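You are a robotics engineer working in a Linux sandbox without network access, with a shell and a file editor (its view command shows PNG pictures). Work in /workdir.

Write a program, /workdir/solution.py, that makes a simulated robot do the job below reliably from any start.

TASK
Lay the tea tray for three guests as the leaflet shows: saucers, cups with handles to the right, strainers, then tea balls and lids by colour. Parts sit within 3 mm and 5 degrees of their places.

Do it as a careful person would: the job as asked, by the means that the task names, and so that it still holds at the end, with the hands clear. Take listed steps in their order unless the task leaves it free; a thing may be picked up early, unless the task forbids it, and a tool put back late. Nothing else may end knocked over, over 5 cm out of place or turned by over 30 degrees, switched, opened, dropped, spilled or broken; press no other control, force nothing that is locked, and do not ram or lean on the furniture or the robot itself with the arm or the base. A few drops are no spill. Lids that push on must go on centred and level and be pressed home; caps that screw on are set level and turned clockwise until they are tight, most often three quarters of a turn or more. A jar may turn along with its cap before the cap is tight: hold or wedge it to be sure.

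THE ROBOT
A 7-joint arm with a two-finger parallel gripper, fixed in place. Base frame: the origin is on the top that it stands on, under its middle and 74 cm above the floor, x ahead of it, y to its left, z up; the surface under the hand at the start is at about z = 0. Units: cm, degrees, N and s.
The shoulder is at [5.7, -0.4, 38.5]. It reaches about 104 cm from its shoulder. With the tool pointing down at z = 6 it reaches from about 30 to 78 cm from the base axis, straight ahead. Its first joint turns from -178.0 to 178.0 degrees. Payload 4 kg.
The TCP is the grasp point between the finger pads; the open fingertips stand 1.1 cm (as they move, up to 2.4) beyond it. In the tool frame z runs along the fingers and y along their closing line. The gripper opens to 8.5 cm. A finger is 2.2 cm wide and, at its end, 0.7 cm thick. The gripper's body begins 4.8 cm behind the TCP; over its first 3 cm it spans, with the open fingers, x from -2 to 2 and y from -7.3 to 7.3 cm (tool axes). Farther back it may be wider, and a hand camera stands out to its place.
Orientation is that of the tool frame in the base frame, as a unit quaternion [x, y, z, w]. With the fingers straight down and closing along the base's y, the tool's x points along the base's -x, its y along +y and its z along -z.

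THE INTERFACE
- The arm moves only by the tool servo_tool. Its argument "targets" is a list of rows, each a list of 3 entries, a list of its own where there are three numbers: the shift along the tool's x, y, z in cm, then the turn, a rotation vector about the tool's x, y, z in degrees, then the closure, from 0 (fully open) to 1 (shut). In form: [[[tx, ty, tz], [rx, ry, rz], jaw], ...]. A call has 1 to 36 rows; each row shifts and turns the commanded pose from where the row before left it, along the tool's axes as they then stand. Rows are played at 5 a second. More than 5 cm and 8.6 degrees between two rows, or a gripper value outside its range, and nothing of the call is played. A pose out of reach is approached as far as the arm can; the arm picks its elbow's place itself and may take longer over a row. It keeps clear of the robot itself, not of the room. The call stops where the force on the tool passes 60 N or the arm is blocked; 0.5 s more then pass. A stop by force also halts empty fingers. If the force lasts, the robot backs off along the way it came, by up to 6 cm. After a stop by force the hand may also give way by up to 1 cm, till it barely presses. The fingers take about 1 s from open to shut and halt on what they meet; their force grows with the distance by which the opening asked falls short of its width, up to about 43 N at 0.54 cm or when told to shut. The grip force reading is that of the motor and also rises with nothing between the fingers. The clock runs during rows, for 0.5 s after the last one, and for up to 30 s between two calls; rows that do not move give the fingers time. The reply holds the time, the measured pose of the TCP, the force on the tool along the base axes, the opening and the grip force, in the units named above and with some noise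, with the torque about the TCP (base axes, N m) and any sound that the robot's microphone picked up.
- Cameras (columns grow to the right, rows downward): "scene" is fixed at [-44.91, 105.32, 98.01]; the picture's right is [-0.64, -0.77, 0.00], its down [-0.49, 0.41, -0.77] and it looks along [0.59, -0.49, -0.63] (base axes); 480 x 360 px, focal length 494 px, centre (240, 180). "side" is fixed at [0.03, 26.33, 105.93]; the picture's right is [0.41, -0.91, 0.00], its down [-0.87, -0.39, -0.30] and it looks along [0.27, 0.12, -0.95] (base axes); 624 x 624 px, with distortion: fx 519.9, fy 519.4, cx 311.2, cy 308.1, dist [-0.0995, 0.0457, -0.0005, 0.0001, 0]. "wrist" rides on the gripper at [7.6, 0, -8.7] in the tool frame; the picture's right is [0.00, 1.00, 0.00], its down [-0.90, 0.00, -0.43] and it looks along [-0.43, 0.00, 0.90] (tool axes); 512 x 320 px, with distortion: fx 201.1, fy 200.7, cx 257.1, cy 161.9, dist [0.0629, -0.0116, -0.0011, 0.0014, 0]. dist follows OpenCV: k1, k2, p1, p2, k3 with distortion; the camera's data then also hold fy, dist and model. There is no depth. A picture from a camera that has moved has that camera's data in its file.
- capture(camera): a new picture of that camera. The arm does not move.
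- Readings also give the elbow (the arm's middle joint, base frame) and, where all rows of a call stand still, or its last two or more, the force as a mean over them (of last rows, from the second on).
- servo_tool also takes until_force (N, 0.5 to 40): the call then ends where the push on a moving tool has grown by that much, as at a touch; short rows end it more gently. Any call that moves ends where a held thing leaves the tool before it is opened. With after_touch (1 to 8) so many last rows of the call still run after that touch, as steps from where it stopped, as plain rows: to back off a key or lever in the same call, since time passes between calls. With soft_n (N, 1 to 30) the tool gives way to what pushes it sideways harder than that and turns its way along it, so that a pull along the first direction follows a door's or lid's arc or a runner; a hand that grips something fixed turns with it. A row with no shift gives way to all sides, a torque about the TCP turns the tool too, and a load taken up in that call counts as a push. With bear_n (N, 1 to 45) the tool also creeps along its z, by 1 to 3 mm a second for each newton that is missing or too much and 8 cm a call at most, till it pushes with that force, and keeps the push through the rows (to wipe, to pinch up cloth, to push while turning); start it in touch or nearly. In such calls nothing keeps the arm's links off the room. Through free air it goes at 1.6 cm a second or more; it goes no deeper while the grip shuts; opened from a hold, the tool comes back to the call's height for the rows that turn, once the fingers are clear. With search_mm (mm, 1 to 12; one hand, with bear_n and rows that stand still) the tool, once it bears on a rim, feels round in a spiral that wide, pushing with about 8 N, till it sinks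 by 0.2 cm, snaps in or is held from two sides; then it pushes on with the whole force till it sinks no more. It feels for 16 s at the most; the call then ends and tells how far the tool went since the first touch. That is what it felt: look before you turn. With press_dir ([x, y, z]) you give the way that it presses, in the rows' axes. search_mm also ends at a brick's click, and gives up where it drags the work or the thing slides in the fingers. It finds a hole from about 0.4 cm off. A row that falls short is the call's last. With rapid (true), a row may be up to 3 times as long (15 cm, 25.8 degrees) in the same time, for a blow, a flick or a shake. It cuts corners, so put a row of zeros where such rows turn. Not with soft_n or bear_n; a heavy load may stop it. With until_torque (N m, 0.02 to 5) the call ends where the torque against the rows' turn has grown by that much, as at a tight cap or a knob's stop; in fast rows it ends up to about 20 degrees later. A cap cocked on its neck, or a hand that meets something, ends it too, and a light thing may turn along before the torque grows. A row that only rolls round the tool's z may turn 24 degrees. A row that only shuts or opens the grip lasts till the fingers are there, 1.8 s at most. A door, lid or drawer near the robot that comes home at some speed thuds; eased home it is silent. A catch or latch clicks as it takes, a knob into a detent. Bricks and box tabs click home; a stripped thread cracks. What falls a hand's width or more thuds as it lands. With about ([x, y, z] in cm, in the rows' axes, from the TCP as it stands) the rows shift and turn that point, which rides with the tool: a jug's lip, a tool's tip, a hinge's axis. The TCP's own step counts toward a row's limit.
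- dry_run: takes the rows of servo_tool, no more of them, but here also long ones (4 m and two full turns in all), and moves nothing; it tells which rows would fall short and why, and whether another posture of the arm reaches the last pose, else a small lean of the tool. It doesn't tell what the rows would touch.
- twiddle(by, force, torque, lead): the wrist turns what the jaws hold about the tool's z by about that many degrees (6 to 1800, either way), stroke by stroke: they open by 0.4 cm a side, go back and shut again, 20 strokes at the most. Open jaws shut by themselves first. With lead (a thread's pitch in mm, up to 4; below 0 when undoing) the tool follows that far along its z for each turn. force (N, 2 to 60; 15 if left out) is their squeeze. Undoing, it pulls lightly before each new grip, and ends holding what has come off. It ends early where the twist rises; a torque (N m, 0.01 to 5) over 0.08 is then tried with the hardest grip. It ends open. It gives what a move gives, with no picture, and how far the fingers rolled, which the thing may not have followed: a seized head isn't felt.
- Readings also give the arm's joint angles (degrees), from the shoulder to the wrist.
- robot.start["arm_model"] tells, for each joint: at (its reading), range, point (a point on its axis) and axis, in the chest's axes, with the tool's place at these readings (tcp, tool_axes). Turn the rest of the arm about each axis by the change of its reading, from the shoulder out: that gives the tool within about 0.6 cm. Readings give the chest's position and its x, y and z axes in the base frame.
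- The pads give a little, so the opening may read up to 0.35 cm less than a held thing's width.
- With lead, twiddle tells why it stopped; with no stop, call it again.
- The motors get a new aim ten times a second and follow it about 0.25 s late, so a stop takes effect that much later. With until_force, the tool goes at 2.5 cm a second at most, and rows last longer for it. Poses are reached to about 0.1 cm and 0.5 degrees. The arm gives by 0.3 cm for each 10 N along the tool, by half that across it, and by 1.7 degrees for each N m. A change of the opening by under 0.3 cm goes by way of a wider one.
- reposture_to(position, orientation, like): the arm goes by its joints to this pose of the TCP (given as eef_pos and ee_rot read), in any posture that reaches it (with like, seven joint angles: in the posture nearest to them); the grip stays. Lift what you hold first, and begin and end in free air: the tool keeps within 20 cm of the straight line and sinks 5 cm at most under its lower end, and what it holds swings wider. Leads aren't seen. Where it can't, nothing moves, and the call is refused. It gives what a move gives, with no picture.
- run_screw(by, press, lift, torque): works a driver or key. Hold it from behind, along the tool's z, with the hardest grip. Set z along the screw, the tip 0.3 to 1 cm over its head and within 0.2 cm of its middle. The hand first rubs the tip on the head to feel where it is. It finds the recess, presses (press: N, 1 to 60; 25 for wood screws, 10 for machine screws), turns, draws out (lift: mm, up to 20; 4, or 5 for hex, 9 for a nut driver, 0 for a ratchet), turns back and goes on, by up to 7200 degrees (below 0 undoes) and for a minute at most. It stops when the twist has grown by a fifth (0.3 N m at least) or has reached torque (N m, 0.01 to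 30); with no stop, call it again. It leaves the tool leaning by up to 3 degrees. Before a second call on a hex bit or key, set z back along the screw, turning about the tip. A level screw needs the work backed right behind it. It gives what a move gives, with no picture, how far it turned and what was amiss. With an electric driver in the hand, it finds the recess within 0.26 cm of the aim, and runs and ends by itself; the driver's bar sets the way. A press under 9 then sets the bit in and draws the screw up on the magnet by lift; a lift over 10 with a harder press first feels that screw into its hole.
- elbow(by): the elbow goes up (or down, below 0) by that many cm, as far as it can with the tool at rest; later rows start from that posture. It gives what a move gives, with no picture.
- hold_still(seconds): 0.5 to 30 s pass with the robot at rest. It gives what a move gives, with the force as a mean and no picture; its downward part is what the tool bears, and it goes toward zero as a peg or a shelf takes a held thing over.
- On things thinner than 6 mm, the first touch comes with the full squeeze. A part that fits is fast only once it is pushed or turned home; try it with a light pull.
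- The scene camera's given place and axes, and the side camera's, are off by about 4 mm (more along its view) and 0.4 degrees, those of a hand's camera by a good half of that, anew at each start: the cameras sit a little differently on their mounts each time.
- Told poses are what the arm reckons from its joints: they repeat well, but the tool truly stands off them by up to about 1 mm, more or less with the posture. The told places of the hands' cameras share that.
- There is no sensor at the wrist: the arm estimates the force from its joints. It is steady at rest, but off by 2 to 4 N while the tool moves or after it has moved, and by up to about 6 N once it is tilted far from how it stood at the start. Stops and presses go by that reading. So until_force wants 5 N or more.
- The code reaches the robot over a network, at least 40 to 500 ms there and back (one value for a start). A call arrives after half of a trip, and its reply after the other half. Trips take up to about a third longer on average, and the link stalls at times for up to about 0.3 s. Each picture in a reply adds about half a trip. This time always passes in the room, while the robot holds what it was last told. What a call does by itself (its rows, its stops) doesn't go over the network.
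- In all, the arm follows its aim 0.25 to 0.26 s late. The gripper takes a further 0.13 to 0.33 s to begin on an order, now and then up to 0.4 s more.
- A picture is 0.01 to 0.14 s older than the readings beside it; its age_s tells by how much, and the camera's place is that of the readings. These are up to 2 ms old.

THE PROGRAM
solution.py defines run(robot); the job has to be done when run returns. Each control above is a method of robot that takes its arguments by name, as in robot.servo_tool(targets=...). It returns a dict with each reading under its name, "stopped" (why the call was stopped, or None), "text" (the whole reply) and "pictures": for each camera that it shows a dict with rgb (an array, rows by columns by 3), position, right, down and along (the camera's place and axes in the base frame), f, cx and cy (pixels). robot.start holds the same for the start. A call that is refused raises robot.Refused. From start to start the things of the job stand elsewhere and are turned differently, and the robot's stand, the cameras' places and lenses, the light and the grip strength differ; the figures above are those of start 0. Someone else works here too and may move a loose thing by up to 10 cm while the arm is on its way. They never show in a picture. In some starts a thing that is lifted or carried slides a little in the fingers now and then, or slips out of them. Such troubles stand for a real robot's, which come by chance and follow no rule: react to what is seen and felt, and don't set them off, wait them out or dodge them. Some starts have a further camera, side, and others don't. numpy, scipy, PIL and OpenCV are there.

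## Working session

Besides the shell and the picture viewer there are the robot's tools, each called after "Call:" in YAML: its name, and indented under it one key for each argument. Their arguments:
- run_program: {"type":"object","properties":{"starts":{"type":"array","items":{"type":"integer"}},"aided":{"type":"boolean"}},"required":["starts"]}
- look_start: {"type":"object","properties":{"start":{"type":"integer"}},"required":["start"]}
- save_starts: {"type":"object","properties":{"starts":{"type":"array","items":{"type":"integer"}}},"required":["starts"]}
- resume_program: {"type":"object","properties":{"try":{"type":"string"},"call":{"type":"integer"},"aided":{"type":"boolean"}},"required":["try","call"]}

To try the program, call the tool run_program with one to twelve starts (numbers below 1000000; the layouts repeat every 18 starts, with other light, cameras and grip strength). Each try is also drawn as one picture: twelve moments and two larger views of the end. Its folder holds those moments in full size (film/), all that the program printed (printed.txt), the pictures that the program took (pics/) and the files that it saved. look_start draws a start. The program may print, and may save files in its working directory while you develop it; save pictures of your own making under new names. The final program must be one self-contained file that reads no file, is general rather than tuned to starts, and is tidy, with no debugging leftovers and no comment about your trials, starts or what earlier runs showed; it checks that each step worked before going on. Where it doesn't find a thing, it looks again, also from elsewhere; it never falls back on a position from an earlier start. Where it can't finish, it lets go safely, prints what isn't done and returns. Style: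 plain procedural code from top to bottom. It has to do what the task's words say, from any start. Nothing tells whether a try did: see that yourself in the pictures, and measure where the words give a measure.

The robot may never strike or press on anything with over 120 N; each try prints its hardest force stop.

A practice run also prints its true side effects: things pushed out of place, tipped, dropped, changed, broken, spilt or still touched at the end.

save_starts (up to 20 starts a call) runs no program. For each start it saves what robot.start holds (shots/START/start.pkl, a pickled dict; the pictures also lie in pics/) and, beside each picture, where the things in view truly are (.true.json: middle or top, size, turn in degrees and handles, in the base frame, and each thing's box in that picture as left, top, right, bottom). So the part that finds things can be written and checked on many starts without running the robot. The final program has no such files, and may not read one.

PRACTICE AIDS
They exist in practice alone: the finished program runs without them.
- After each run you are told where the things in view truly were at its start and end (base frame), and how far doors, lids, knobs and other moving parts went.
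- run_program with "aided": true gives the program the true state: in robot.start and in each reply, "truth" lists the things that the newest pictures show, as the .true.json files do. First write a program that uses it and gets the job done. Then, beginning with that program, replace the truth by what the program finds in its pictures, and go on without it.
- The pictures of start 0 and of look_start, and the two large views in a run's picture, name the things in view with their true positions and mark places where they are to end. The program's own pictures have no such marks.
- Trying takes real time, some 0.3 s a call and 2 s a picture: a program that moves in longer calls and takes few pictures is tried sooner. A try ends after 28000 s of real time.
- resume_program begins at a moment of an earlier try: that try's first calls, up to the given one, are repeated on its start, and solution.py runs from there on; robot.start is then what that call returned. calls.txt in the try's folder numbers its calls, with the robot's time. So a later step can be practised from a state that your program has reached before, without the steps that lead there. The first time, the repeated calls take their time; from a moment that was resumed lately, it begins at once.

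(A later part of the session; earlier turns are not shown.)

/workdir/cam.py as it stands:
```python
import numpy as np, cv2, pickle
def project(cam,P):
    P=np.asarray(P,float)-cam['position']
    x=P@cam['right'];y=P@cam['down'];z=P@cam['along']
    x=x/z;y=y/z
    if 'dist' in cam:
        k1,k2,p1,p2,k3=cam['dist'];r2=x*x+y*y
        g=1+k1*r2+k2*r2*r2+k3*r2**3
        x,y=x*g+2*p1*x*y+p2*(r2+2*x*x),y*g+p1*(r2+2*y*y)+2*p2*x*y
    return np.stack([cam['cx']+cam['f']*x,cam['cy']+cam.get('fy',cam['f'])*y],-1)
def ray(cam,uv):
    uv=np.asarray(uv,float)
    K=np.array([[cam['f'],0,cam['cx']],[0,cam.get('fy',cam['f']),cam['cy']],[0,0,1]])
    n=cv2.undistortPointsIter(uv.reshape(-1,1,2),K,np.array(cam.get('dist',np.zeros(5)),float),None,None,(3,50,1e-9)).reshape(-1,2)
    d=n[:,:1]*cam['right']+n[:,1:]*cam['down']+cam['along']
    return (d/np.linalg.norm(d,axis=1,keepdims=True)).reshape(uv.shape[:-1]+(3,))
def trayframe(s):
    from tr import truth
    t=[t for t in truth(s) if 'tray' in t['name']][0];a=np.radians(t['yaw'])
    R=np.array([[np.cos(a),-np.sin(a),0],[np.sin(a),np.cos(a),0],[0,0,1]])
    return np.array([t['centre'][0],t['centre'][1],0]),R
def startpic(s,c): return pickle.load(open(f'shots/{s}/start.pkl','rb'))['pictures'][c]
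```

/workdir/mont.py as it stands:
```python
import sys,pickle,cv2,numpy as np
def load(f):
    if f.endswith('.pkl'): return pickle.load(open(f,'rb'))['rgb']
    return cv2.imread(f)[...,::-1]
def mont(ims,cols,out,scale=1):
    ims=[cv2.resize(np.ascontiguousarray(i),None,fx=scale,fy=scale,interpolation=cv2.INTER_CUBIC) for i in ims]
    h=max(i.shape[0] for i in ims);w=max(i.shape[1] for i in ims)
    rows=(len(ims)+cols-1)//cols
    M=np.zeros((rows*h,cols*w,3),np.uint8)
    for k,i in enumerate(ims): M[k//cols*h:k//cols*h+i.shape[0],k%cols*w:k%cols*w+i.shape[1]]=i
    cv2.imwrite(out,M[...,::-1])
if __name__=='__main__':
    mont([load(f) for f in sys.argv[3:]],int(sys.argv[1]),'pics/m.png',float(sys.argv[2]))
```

```bash
cd /workdir; python3 - <<'E'
from cam import *
o,R=trayframe(0);c=startpic(0,'side')
for name,a,b in (('top',(279.6,65),(489,138.4)),('bot',(259,195),(432,262))):
    for z in (0,1,24,26,28,30):
        P=[((c['position']+r*(z-c['position'][2])/r[2])-o)@R for r in ray(c,[a,b])]
        print(name,z,np.round(P,1).tolist())
E
mkdir -p src; cat > src/p1.py <<'E'
"""Lay the tea tray for three guests: saucers, cups, strainers, tea balls and lids.

Units are cm, degrees and N. A pose is a 4 x 4 matrix in the base frame. A part's own frame
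has its origin in the middle of its foot, z along its axis and, on a cup, x towards the
handle. The tray's frame has x to the right and y towards the leaflet.
"""
from types import SimpleNamespace

import cv2
import numpy as np
from scipy.spatial.transform import Rotation

# ---------------------------------------------------------------- the set and the robot

COLOURS = ("yellow", "red", "green")  # from left to right, as on the leaflet
RING_X = (-10.5, 0.0, 10.5)
TRAY_HALF = (16.25, 5.75)
TRAY_WALL, TRAY_FLOOR, TRAY_TOP = 0.5, 0.6, 3.0
MAT_TOP = 0.9

RADIUS = {"saucer": 4.4, "cup": 3.0, "strainer": 2.9, "ball": 1.3, "lid": 3.0}
HEIGHT = {"saucer": 2.0, "cup": 7.2, "strainer": 4.5, "ball": 2.6, "lid": 3.4}
# What the hand keeps clear of, as cylinders: radius, from height, to height.
BULK = {"saucer": [(4.4, 1.1, 2.0), (2.6, 0, 1.1)], "cup": [(3.0, 0, 7.2)],
        "strainer": [(2.9, 0, 4.5)], "ball": [(1.3, 0.5, 2.1), (1.0, 0, 2.6)],
        "lid": [(3.0, 0, 1.4), (2.0, 0, 1.85), (0.8, 0, 3.4)]}
HANDLE_BOX = ((2.9, -0.45, 1.9), (5.5, 0.45, 6.4))

# Furniture of the work place as boxes, round the spot where the tray is first seen.
MAT_BOX = ((-41.3, -21.7, -1), (41.3, 10.7, MAT_TOP))
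FURNITURE = [((-99, -99, -9), (150, 99, 0)),  # table
             ((-99, 31.5, 0), (150, 99, 99)),  # wall
             ((-99, 9, 63), (150, 99, 99)),  # shelf
             ((49.8, -3, 0), (150, 12, 5)), ((50, 4.7, 0), (61.5, 10.6, 15)),  # conference set
             ((65, 11, 0), (150, 99, 32))]
LEAFLET_BOX, LEAFLET_FOOT, LEAFLET_LEAN = ((-22.5, 0, 0), (21, 30, 31)), 11.5, 22
STAND = [((-13, -13.5, 0), (12.5, 21.5, 10.3)), ((1, -5, 0), (11, 5, 44))]  # base frame

SHOULDER = np.array([6.0, 0.0, 38.5])
WRIST_BACK = 31.0  # from the TCP back to the wrist's middle joint
REACH = (25.5, 72.3)  # from the shoulder to that joint
LENS = np.array([7.6, 0.0, -8.7])  # the wrist camera in the tool frame
FULL_GAP = 8.5
UP = np.array([0.0, 0.0, 1.0])


class Trouble(Exception):
    """A step did not work."""


# ---------------------------------------------------------------- geometry

def unit(v):
    return v / np.maximum(np.linalg.norm(v, axis=-1, keepdims=True), 1e-9)


def shift(x=0.0, y=0.0, z=0.0):
    pose = np.eye(4)
    pose[:3, 3] = x, y, z
    return pose


def turn(x=0.0, y=0.0, z=0.0):
    pose = np.eye(4)
    pose[:3, :3] = cv2.Rodrigues(np.radians([float(x), float(y), float(z)]))[0]
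    return pose


def inverse(pose):
    return np.linalg.inv(pose)


def apply(pose, points):
    return np.asarray(points, float) @ pose[:3, :3].T + pose[:3, 3]


def turn_of(pose):
    return np.degrees(Rotation.from_matrix(pose[..., :3, :3]).as_rotvec())


def bearing(v):
    return np.degrees(np.arctan2(v[..., 1], v[..., 0]))


def wrap(angle):
    return (angle + 180) % 360 - 180


def tilt_of(pose):
    return np.degrees(np.arccos(np.clip(pose[2, 2], -1, 1)))


def flat_gap(a, b):
    return np.linalg.norm(np.asarray(a)[..., :2] - np.asarray(b)[..., :2], axis=-1)


def swing_to(start, end):
    """The smallest rotation that takes one direction to another."""
    axis = np.cross(start, end)
    return turn(*unit(axis) * np.degrees(np.arctan2(np.linalg.norm(axis), start @ end)))


def between(a, b, share):
    pose = a @ turn(*turn_of(inverse(a) @ b) * share)
    pose[:3, 3] = a[:3, 3] + (b[:3, 3] - a[:3, 3]) * share
    return pose


def circle(radius, height, count=72):
    angles = np.arange(count) * 2 * np.pi / count
    return np.stack([radius * np.cos(angles), radius * np.sin(angles), np.full(count, height)], 1)


def hand_down(side, lean=0.0):
    """Fingers down, the camera at bearing `side`, the fingertips swung towards it by `lean`."""
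    return turn(z=side) @ turn(x=180) @ turn(y=lean)


def middle(part):
    return apply(part.pose, [0, 0, HEIGHT[part.kind] / 2])


# ---------------------------------------------------------------- clearance and reach

def fingertip(gap):
    """How far the fingertips stand beyond the TCP at this opening."""
    return np.sqrt(5.75 ** 2 - (gap / 2 - 0.55) ** 2) - 3.3


def finger_balls(gap, side):
    """One finger with its linkage as balls (x, y, z, radius) in the tool frame."""
    tip = fingertip(gap)
    pad = [(x, gap / 2 + y, tip - back, 0) for x in (-1.1, 0, 1.1)
           for back, thick in ((0, 0.75), (0.9, 0.8), (1.8, 1.15), (2.7, 1.6), (3.7, 2.2))
           for y in (0, thick)]
    links = [(x, (1 - k) * (gap / 2 + 2.2) + k * (5.3 + gap / 10),
              (1 - k) * (tip - 5.1) - k * (7.3 + gap / 6), 1.0)
             for x in (-1, 1) for k in np.linspace(0, 1, 4)]
    return np.array(pad + links) * [1, side, 1, 1]


def hand_balls(*gaps):
    body = [(0, 0, -10, 4.2), (0, 0, -14, 4.3), (-4.5, 0, -11.5, 2.3), (8.2, 0, -10, 2.3)]
    body += [(0, 0, z, 4.6) for z in (-18, -22, -26, -30, -33)]
    body += [(5.8, y, -17, 2.8) for y in (-2.5, 0, 2.5)]
    return np.vstack([body] + [finger_balls(gap, side) for gap in gaps for side in (-1, 1)])


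def part_balls(kind, pose):
    """Points on a part's surface, in the form of hand_balls."""
    points = [circle(r, h, 12) for r, *ends in BULK[kind] for h in ends]
    if kind == "cup":
        points += [circle(3.0, 3.6, 12), [(5.5, 0, h) for h in (2.2, 4.2, 6.2)]]
    return np.pad(apply(pose, np.vstack(points)), ((0, 0), (0, 1)))


def box(pose, corners):
    low, high = np.array(corners, float)
    return inverse(pose @ shift(*(low + high) / 2)), (high - low) / 2


def part_solids(part):
    solids = [(inverse(part.pose @ shift(z=(low + high) / 2)), np.array([r, (high - low) / 2]))
              for r, low, high in BULK[part.kind]]
    return solids + ([box(part.pose, HANDLE_BOX)] if part.kind == "cup" else [])


def obstacles(job, without=()):
    """All that the hand could meet, as (inverse pose, half sizes) of boxes and cylinders."""
    (x, y), wall = TRAY_HALF, TRAY_WALL
    tray = [((-x, -y, 0), (x, y, TRAY_FLOOR))]
    tray += [((-x, low, 0), (x, low + wall, TRAY_TOP)) for low in (-y, y - wall)]
    tray += [((low, -y, 0), (low + wall, y, TRAY_TOP)) for low in (-x, x - wall)]
    solids = [box(np.eye(4), corners) for corners in STAND]
    solids += [box(job.room, corners) for corners in FURNITURE + [MAT_BOX]]
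    solids += [box(job.room @ shift(y=LEAFLET_FOOT) @ turn(x=-LEAFLET_LEAN), LEAFLET_BOX)]
    solids += [box(job.tray, corners) for corners in tray]
    for part in job.parts:
        if part.pose is not None and part is not job.held and all(part is not p for p in without):
            solids += part_solids(part)
    return solids


def clearance(solids, balls, poses, enough=4.0):
    """For each pose, the least distance of the balls from the solids."""
    poses = np.asarray(poses).reshape(-1, 4, 4)
    points = np.einsum("nij,kj->nki", poses[:, :3, :3], balls[:, :3]) + poses[:, None, :3, 3]
    least = np.full(len(poses), enough)
    for frame, half in solids:
        local = np.abs(points @ frame[:3, :3].T + frame[:3, 3])
        if len(half) == 2:
            local = np.stack([np.hypot(local[..., 0], local[..., 1]), local[..., 2]], -1)
        over = local - half
        away = np.linalg.norm(np.maximum(over, 0), axis=-1) + np.minimum(over.max(-1), 0)
        least = np.minimum(least, (away - balls[:, 3]).min(1))
    return least


def strain(poses):
    """How awkward each tool pose is for the arm; 10 and more is out of reach."""
    poses = np.asarray(poses).reshape(-1, 4, 4)
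    wrist = poses[:, :3, 3] - WRIST_BACK * poses[:, :3, 2] - SHOULDER
    span, radius = np.linalg.norm(wrist, axis=1), np.linalg.norm(wrist[:, :2], axis=1)
    twist = np.abs(wrap(bearing(poses[:, :3, 0]) - bearing(poses[:, :3, 3] - SHOULDER)))
    inward = -np.einsum("ni,ni->n", poses[:, :2, 2], unit(wrist[:, :2]))
    out = (span > REACH[1]) | (radius < REACH[0]) | (twist > 160) | (inward > 0.8 - span / 150)
    edge = np.maximum(span - REACH[1] + 3, 0) + np.maximum(REACH[0] + 2 - radius, 0)
    return 10 * out + 0.1 * edge + np.maximum(twist - 100, 0) / 60 + twist / 900


# ---------------------------------------------------------------- moving

def tool_pose(job):
    pose = shift(*job.now["eef_pos"])
    pose[:3, :3] = Rotation.from_quat(job.now["ee_rot"]).as_matrix()
    return pose


def closure(gap):
    return float(np.interp(gap, [0, 2.13, 4.23, 6.44, 8.12, FULL_GAP], [1, 0.75, 0.5, 0.25, 0.056, 0]))


def paced(path, step):
    """Poses along a path, one a row, that ease in and out."""
    path = np.asarray(path)
    lengths = np.linalg.norm(np.diff(path[:, :3, 3], axis=0), axis=1)
    turns = np.linalg.norm(turn_of(inverse(path[:-1]) @ path[1:]), axis=1)
    marks = np.r_[0, np.cumsum(np.maximum(lengths / step, turns / min(8, 4 * step)) + 1e-9)]
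    ramp = 3 if step > 2 else 2 if step > 0.5 else 1
    count = int(np.ceil(marks[-1])) + ramp - 1
    speeds = np.minimum(ramp, np.minimum(np.arange(count) + 1, count - np.arange(count)))
    places = np.interp(np.cumsum(speeds) / speeds.sum() * marks[-1], marks, np.arange(len(path)))
    starts = np.minimum(places.astype(int), len(path) - 2)
    return [between(path[i], path[i + 1], place - i) for i, place in zip(starts, places)]


def play(job, poses, **options):
    """Send the poses as rows. Tells why the arm stopped early, or None."""
    poses = np.array([tool_pose(job)] + list(poses))
    steps = inverse(poses[:-1]) @ poses[1:]
    rows = [[step[:3, 3].tolist(), angles.tolist(), job.jaw]
            for step, angles in zip(steps, turn_of(steps))]
    for first in range(0, len(rows), 36):
        job.now = job.robot.servo_tool(targets=rows[first:first + 36], **options)
        if job.now["stopped"]:
            return job.now["stopped"]
    return None


def follow(job, legs, step=4.0):
    """Go along paths through free air and come to rest at the end."""
    poses = [pose for leg in legs for pose in paced(leg, step)]
    stopped = play(job, poses + poses[-1:] * 2)
    missed = np.linalg.norm(tool_pose(job)[:3, 3] - poses[-1][:3, 3])
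    if stopped or missed > 0.8:
        raise Trouble(stopped or f"the arm fell {missed:.1f} cm short")


def move(job, goal, step=2.0):
    follow(job, [[tool_pose(job), goal]], step)


def feel(job, goal, step, force=7):
    """Go straight to the goal, but stop at a touch. Tells why it stopped, or None."""
    return play(job, paced([tool_pose(job), goal], step), until_force=force)


def set_gap(job, gap):
    job.jaw = closure(gap)
    play(job, [tool_pose(job)])


def polar(pose):
    """Bearing, radius and height round the first joint, with the hand's twist and lean."""
    place = pose[:3, 3] - SHOULDER * [1, 1, 0]
    local = turn(z=-bearing(place)) @ pose
    lean = swing_to(-UP, local[:3, 2])
    twist = bearing((lean.T @ local)[:3, 0])
    return np.r_[bearing(place), np.hypot(*place[:2]), place[2], twist, turn_of(lean)[:2]]


def from_polar(around, radius, height, twist, lean_x, lean_y):
    return (shift(*SHOULDER[:2]) @ turn(z=around) @ shift(radius, 0, height)
            @ turn(lean_x, lean_y) @ hand_down(twist))


def travel(job, goal, gap=None):
    """Go up, round the base and down to the goal, by the lowest way that is clear."""
    here = tool_pose(job)
    start, end = polar(here), polar(goal)
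    if abs(start[3]) > 150 and start[3] * job.now["joint angles"][6] < 0:
        start[3] -= 360 * np.sign(start[3])
    gaps = [job.now["finger_gap"]] + ([] if gap is None else [gap])
    balls = hand_balls(*gaps)
    if job.held:
        balls = np.vstack([balls, part_balls(job.held.kind, job.grip)])
    solids = obstacles(job)
    wanted = min(2.0, clearance(solids, balls, [here, goal]).min() - 0.1)
    share = np.linspace(0, 1, 33)[:, None]
    bow = np.minimum(1, np.sin(share[:, 0] * np.pi) * 1.5)
    best = None
    for rise, pull in sorted(((r, p) for r in range(0, 20, 2) for p in (0, 0.4, 0.8)),
                             key=lambda way: way[0] + 6 * way[1]):
        way = start + (end - start) * share
        level = min(start[2], end[2]) + rise
        way[:, 2] = np.maximum(way[:, 2], level)
        way[:, 1] += pull * bow * (40 - way[:, 1])
        way[:, 4:] *= 1 - pull * bow[:, None]
        arc = [from_polar(*values) for values in way]
        ends = [between(a, b, k) for a, b in ((here, arc[0]), (arc[-1], goal)) for k in (0.3, 0.6)]
        wrists = np.array(arc)[:, :3, 3] - WRIST_BACK * np.array(arc)[:, :3, 2] - SHOULDER
        span = np.linalg.norm(wrists, axis=1)
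        score = clearance(solids, balls, arc + ends).min()
        score -= 2 * max(0, span.max() - REACH[1] - 0.5, REACH[0] - 0.7 - span.min())
        if best is None or score > best[0] + 0.05:
            best = score, arc
        if score >= wanted:
            break
    score, arc = best
    if score < min(wanted, 0.2):
        raise Trouble("there is no clear way for the hand")
    if gap is not None:
        job.jaw = closure(gap)
    legs = [[here, arc[0]], arc, [arc[-1], goal]]
    follow(job, [leg for leg in legs if leg is arc or abs(leg[0][2, 3] - leg[1][2, 3]) > 0.01])


def view_pose(job, point, distance, side=None):
    """A tool pose from which the wrist camera sees the point, if possible from bearing `side`."""
    aim = unit(np.array([-0.2, 0, 1]))
    ways = [(s, lean) for s in range(0, 360, 15) for lean in (0, -12, 12, -24, 24, 36)]
    poses = np.array([shift(*point) @ hand_down(*way) @ shift(*-(LENS + aim * distance))
                      for way in ways])
    sides, leans = np.array(ways).T
    if side is None:
        side = bearing(tool_pose(job)[:3, 0])
    room = clearance(obstacles(job), hand_balls(FULL_GAP), poses)
    cost = strain(poses) + np.abs(leans) / 40 + np.abs(wrap(sides - side)) / 60
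    cost += 2 * np.maximum(3 - room, 0) + 10 * (room < 1)
    if cost.min() >= 10:
        raise Trouble("the camera cannot get there")
    return poses[cost.argmin()]
E
cat > src/collect.py <<'E'

import pickle
def run(robot):
    t=[t for t in robot.start['truth'] if 'tray' in t['name']][0]
    room=shift(*t['centre'][:2])@turn(z=t['yaw'])
    job=SimpleNamespace(robot=robot,now=robot.start,jaw=0.0,held=None,parts=[],room=room,tray=room@shift(z=0.9))
    views=[]
    for u,v,d,s in [(0,-4,32,90),(-28,-2,32,90),(-26,-8,30,170),(-3,0,23,180),(0,-20,32,90),(3,0,23,0),(32,2,32,20),(32,-4,32,120)]:
        g=view_pose(job,apply(room,[u,v,2]),d,s+t['yaw'])
        try: travel(job,g)
        except Trouble as e: print('TROUBLE',e)
        e=inverse(g)@tool_pose(job)
        print(np.round(polar(g)),np.round(e[:3,3],2),np.round(turn_of(e),2),job.now['joint angles'],job.now['time'])
        p=dict(robot.capture(camera='wrist')['pictures']['wrist']);p['tool']=tool_pose(job);views.append(p)
    pickle.dump(views,open('views.pkl','wb'))
E
cat src/p1.py src/collect.py > solution.py
```

```text
top 0 [[-33.9, 49.0, 0.0], [22.0, 49.8, 0.0]]
top 1 [[-33.5, 48.2, 1.0], [21.9, 49.0, 1.0]]
top 24 [[-23.1, 29.3, 24.0], [20.1, 30.0, 24.0]]
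top 26 [[-22.2, 27.7, 26.0], [19.9, 28.3, 26.0]]
top 28 [[-21.3, 26.0, 28.0], [19.8, 26.6, 28.0]]
top 30 [[-20.4, 24.4, 30.0], [19.6, 25.0, 30.0]]
bot 0 [[-22.0, 12.7, 0.0], [20.2, 13.2, -0.0]]
bot 1 [[-21.7, 12.2, 1.0], [20.1, 12.7, 1.0]]
bot 24 [[-13.9, 1.2, 24.0], [18.7, 1.7, 24.0]]
bot 26 [[-13.3, 0.3, 26.0], [18.6, 0.7, 26.0]]
bot 28 [[-12.6, -0.7, 28.0], [18.4, -0.3, 28.0]]
bot 30 [[-11.9, -1.6, 30.0], [18.3, -1.2, 30.0]]
```

Call:
run_program:
  starts: [0,2]
  aided: true

```text
start 0: the program ran to its end; ended at 37 s after 16 calls; force stops 0; side effects: none; picture: runs/007_start0/film.png
truly, at the start (base frame, cm): bamboo tea tray middle [37.8, 40.0, 2.4], turned -90.0 degrees; saucer middle [41.8, 75.0, 1.9], turned -90.0 degrees; yellow tea cup middle [31.2, 2.2, 4.5], turned -109.0 degrees; tea strainer middle [29.7, 17.8, 3.2], turned -173.0 degrees; yellow tea ball middle [17.1, 61.4, 2.2], turned -47.0 degrees; yellow cup lid middle [13.5, 39.0, 1.8], turned -24.0 degrees; saucer middle [29.3, 75.0, 1.9], turned -90.0 degrees; red tea cup middle [42.3, 16.2, 4.5], turned -90.0 degrees; tea strainer middle [22.3, 19.0, 3.2], turned -90.0 degrees; red tea ball middle [22.4, 63.3, 2.2], turned 118.0 degrees; red cup lid middle [26.3, 27.2, 2.6], turned -88.0 degrees; saucer middle [40.3, 63.5, 1.9], turned -90.0 degrees; green tea cup middle [55.8, 11.8, 3.6], turned 30.0 degrees; tea strainer middle [21.3, 9.5, 3.2], turned -90.0 degrees; green tea ball middle [29.5, 67.6, 2.2], turned -74.0 degrees; green cup lid middle [22.8, 50.0, 2.6], turned -90.0 degrees
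truly, at the end (base frame, cm): bamboo tea tray middle [37.8, 40.0, 2.4], turned -90.0 degrees; saucer middle [41.8, 75.0, 1.9], turned -90.0 degrees; yellow tea cup middle [31.2, 2.2, 4.5], turned -109.0 degrees; tea strainer middle [29.7, 17.8, 3.2], turned -173.0 degrees; yellow tea ball middle [17.1, 61.4, 2.2], turned -47.0 degrees; yellow cup lid middle [13.5, 39.0, 1.8], turned -24.0 degrees; saucer middle [29.3, 75.0, 1.9], turned -90.0 degrees; red tea cup middle [42.3, 16.2, 4.5], turned -90.0 degrees; tea strainer middle [22.3, 19.0, 3.2], turned -90.0 degrees; red tea ball middle [22.4, 63.3, 2.2], turned 118.0 degrees; red cup lid middle [26.3, 27.2, 2.6], turned -88.0 degrees; saucer middle [40.3, 63.5, 1.9], turned -90.0 degrees; green tea cup middle [55.8, 11.8, 3.6], turned 30.0 degrees; tea strainer middle [21.3, 9.5, 3.2], turned -90.0 degrees; green tea ball middle [29.5, 67.6, 2.2], turned -74.0 degrees; green cup lid middle [22.8, 50.0, 2.6], turned -90.0 degrees
[ 56.  48.  25. -56.   0.   0.] [-0.02 -0.04 -0.01] [-0.11 -0.11  0.11] [49.7, 33.0, -10.2, 93.0, 6.7, 54.7, -62.2] 6.2
[ 70.  71.  24. -55. -10.  -7.] [ 0.02  0.04 -0.06] [0.12 0.18 0.11] [72.8, 59.4, -5.8, 41.3, 16.2, 73.7, -64.4] 10.0
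[70. 68. 23.  5.  0.  0.] [-0.   -0.01  0.05] [ 0.07 -0.09 -0.14] [64.9, 64.0, -20.1, 34.5, 18.1, 83.4, -1.1] 14.0
[51. 51. 16. 39.  0.  0.] [-0.03  0.01 -0.06] [ 0.    0.16 -0.08] [35.6, 46.6, -26.1, 91.3, 25.4, 48.0, 18.2] 17.7
[ 75.  41.  25. -75.   0.   0.] [ 0.01 -0.13 -0.01] [0.   0.11 0.23] [72.2, 25.5, -4.3, 106.2, 2.6, 48.4, -78.0] 22.6
[  53.   50.   16. -113.    0.    0.] [0.   0.01 0.08] [-0.26  0.02 -0.25] [59.6, 42.5, 11.5, 94.5, -11.2, 44.3, -102.8] 26.6
[ 16.  35.  25. -91.   0.   0.] [-0.1   0.17  0.03] [ 0.  -0.   0.3] [31.1, 18.3, 19.6, 119.3, -8.7, 43.7, -81.4] 30.7
[15. 28. 25. 15.  0.  0.] [0.07 0.06 0.07] [0.11 0.03 0.09] [12.7, 10.7, -2.6, 129.9, 0.6, 39.4, 14.2] 35.9

start 2: the program ran to its end; ended at 35 s after 16 calls; force stops 0; side effects: none; picture: runs/007_start2/film.png
truly, at the start (base frame, cm): bamboo tea tray middle [55.0, 1.6, 2.4], turned -135.0 degrees; saucer middle [82.6, 23.5, 1.9], turned -135.0 degrees; yellow tea cup middle [24.4, -19.5, 4.5], turned -3.0 degrees; tea strainer middle [36.7, -11.5, 3.2], turned -73.0 degrees; yellow tea ball middle [52.3, 32.7, 1.3], turned 67.0 degrees; yellow cup lid middle [47.9, 11.5, 2.6], turned -179.0 degrees; saucer middle [73.8, 32.3, 1.9], turned -135.0 degrees; red tea cup middle [41.4, -21.6, 4.5], turned 137.0 degrees; tea strainer middle [29.2, -2.3, 3.2], turned -135.0 degrees; red tea ball middle [62.3, 37.8, 2.2], turned 136.0 degrees; red cup lid middle [34.2, 7.9, 2.6], turned 82.0 degrees; saucer middle [73.4, 16.4, 1.9], turned -135.0 degrees; green tea cup middle [41.0, -36.7, 3.7], turned -133.0 degrees; tea strainer middle [21.8, -8.3, 3.2], turned -135.0 degrees; green tea ball middle [64.9, 24.9, 2.4], turned -135.0 degrees; green cup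 lid middle [53.7, 19.1, 2.6], turned 112.0 degrees
truly, at the end (base frame, cm): bamboo tea tray middle [55.0, 1.6, 2.4], turned -135.0 degrees; saucer middle [82.6, 23.5, 1.9], turned -135.0 degrees; yellow tea cup middle [24.4, -19.5, 4.5], turned -3.0 degrees; tea strainer middle [36.7, -11.5, 3.2], turned -73.0 degrees; yellow tea ball middle [52.3, 32.7, 1.3], turned 67.0 degrees; yellow cup lid middle [47.9, 11.5, 2.6], turned -179.0 degrees; saucer middle [73.8, 32.3, 1.9], turned -135.0 degrees; red tea cup middle [41.4, -21.6, 4.5], turned 137.0 degrees; tea strainer middle [29.2, -2.3, 3.2], turned -135.0 degrees; red tea ball middle [62.3, 37.8, 2.2], turned 136.0 degrees; red cup lid middle [34.2, 7.9, 2.6], turned 82.0 degrees; saucer middle [73.4, 16.4, 1.9], turned -135.0 degrees; green tea cup middle [41.0, -36.7, 3.7], turned -133.0 degrees; tea strainer middle [21.8, -8.3, 3.2], turned -135.0 degrees; green tea ball middle [64.9, 24.9, 2.4], turned -135.0 degrees; green cup lid middle [53.7, 19.1, 2.6], turned 112.0 degrees
[  7.  46.  25. -52.   0.   0.] [-0.06  0.01 -0.06] [-0.04 -0.11  0.18] [6.1, 29.6, -0.7, 98.4, 0.4, 52.0, -52.2] 5.0
[ 23.  69.  24. -68. -11.  -4.] [-0.05  0.05  0.02] [ 0.05  0.04 -0.32] [29.9, 58.0, 5.0, 44.1, 7.4, 74.4, -73.9] 8.8
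[22. 65. 23.  8.  0.  0.] [ 0.01 -0.04  0.02] [0.19 0.17 0.2 ] [16.9, 56.8, -14.8, 49.4, 12.6, 74.8, 1.4] 13.1
[ 2. 49. 16. 43.  0.  0.] [ 0.01  0.08 -0.12] [-0.21 -0.09 -0.03] [-10.5, 43.2, -19.5, 95.8, 19.5, 44.3, 26.9] 16.6
[ 26.  38.  25. -71.   0.   0.] [-0.01  0.02  0.01] [ 0.02 -0.26 -0.23] [28.1, 21.4, 3.1, 113.1, -2.0, 45.6, -68.6] 21.3
[   3.   48.   16. -108.    0.    0.] [ 0.03  0.02 -0.03] [-0.07  0.09  0.21] [13.7, 40.7, 16.8, 99.5, -16.1, 42.2, -93.9] 25.2
[-37.  36.  25. -83.   0.   0.] [-0.01 -0.02  0.02] [ 0.1   0.06 -0.1 ] [-16.4, 19.8, 26.4, 117.9, -12.4, 44.8, -69.6] 29.3
[-39.  29.  25.  24.   0.   0.] [-0.06  0.02  0.02] [-0.21  0.14  0.17] [-34.5, 11.2, 5.1, 129.0, -1.4, 39.6, 25.4] 34.5
```

```bash
cd /workdir; python3 -c "
import pickle,glob
from mont import mont
v=[p['rgb'] for d in sorted(glob.glob('runs/*/views.pkl'))[-2:] for p in pickle.load(open(d,'rb'))]
mont(v,4,'pics/m.png',0.95)"
```

```text
(no output)
```

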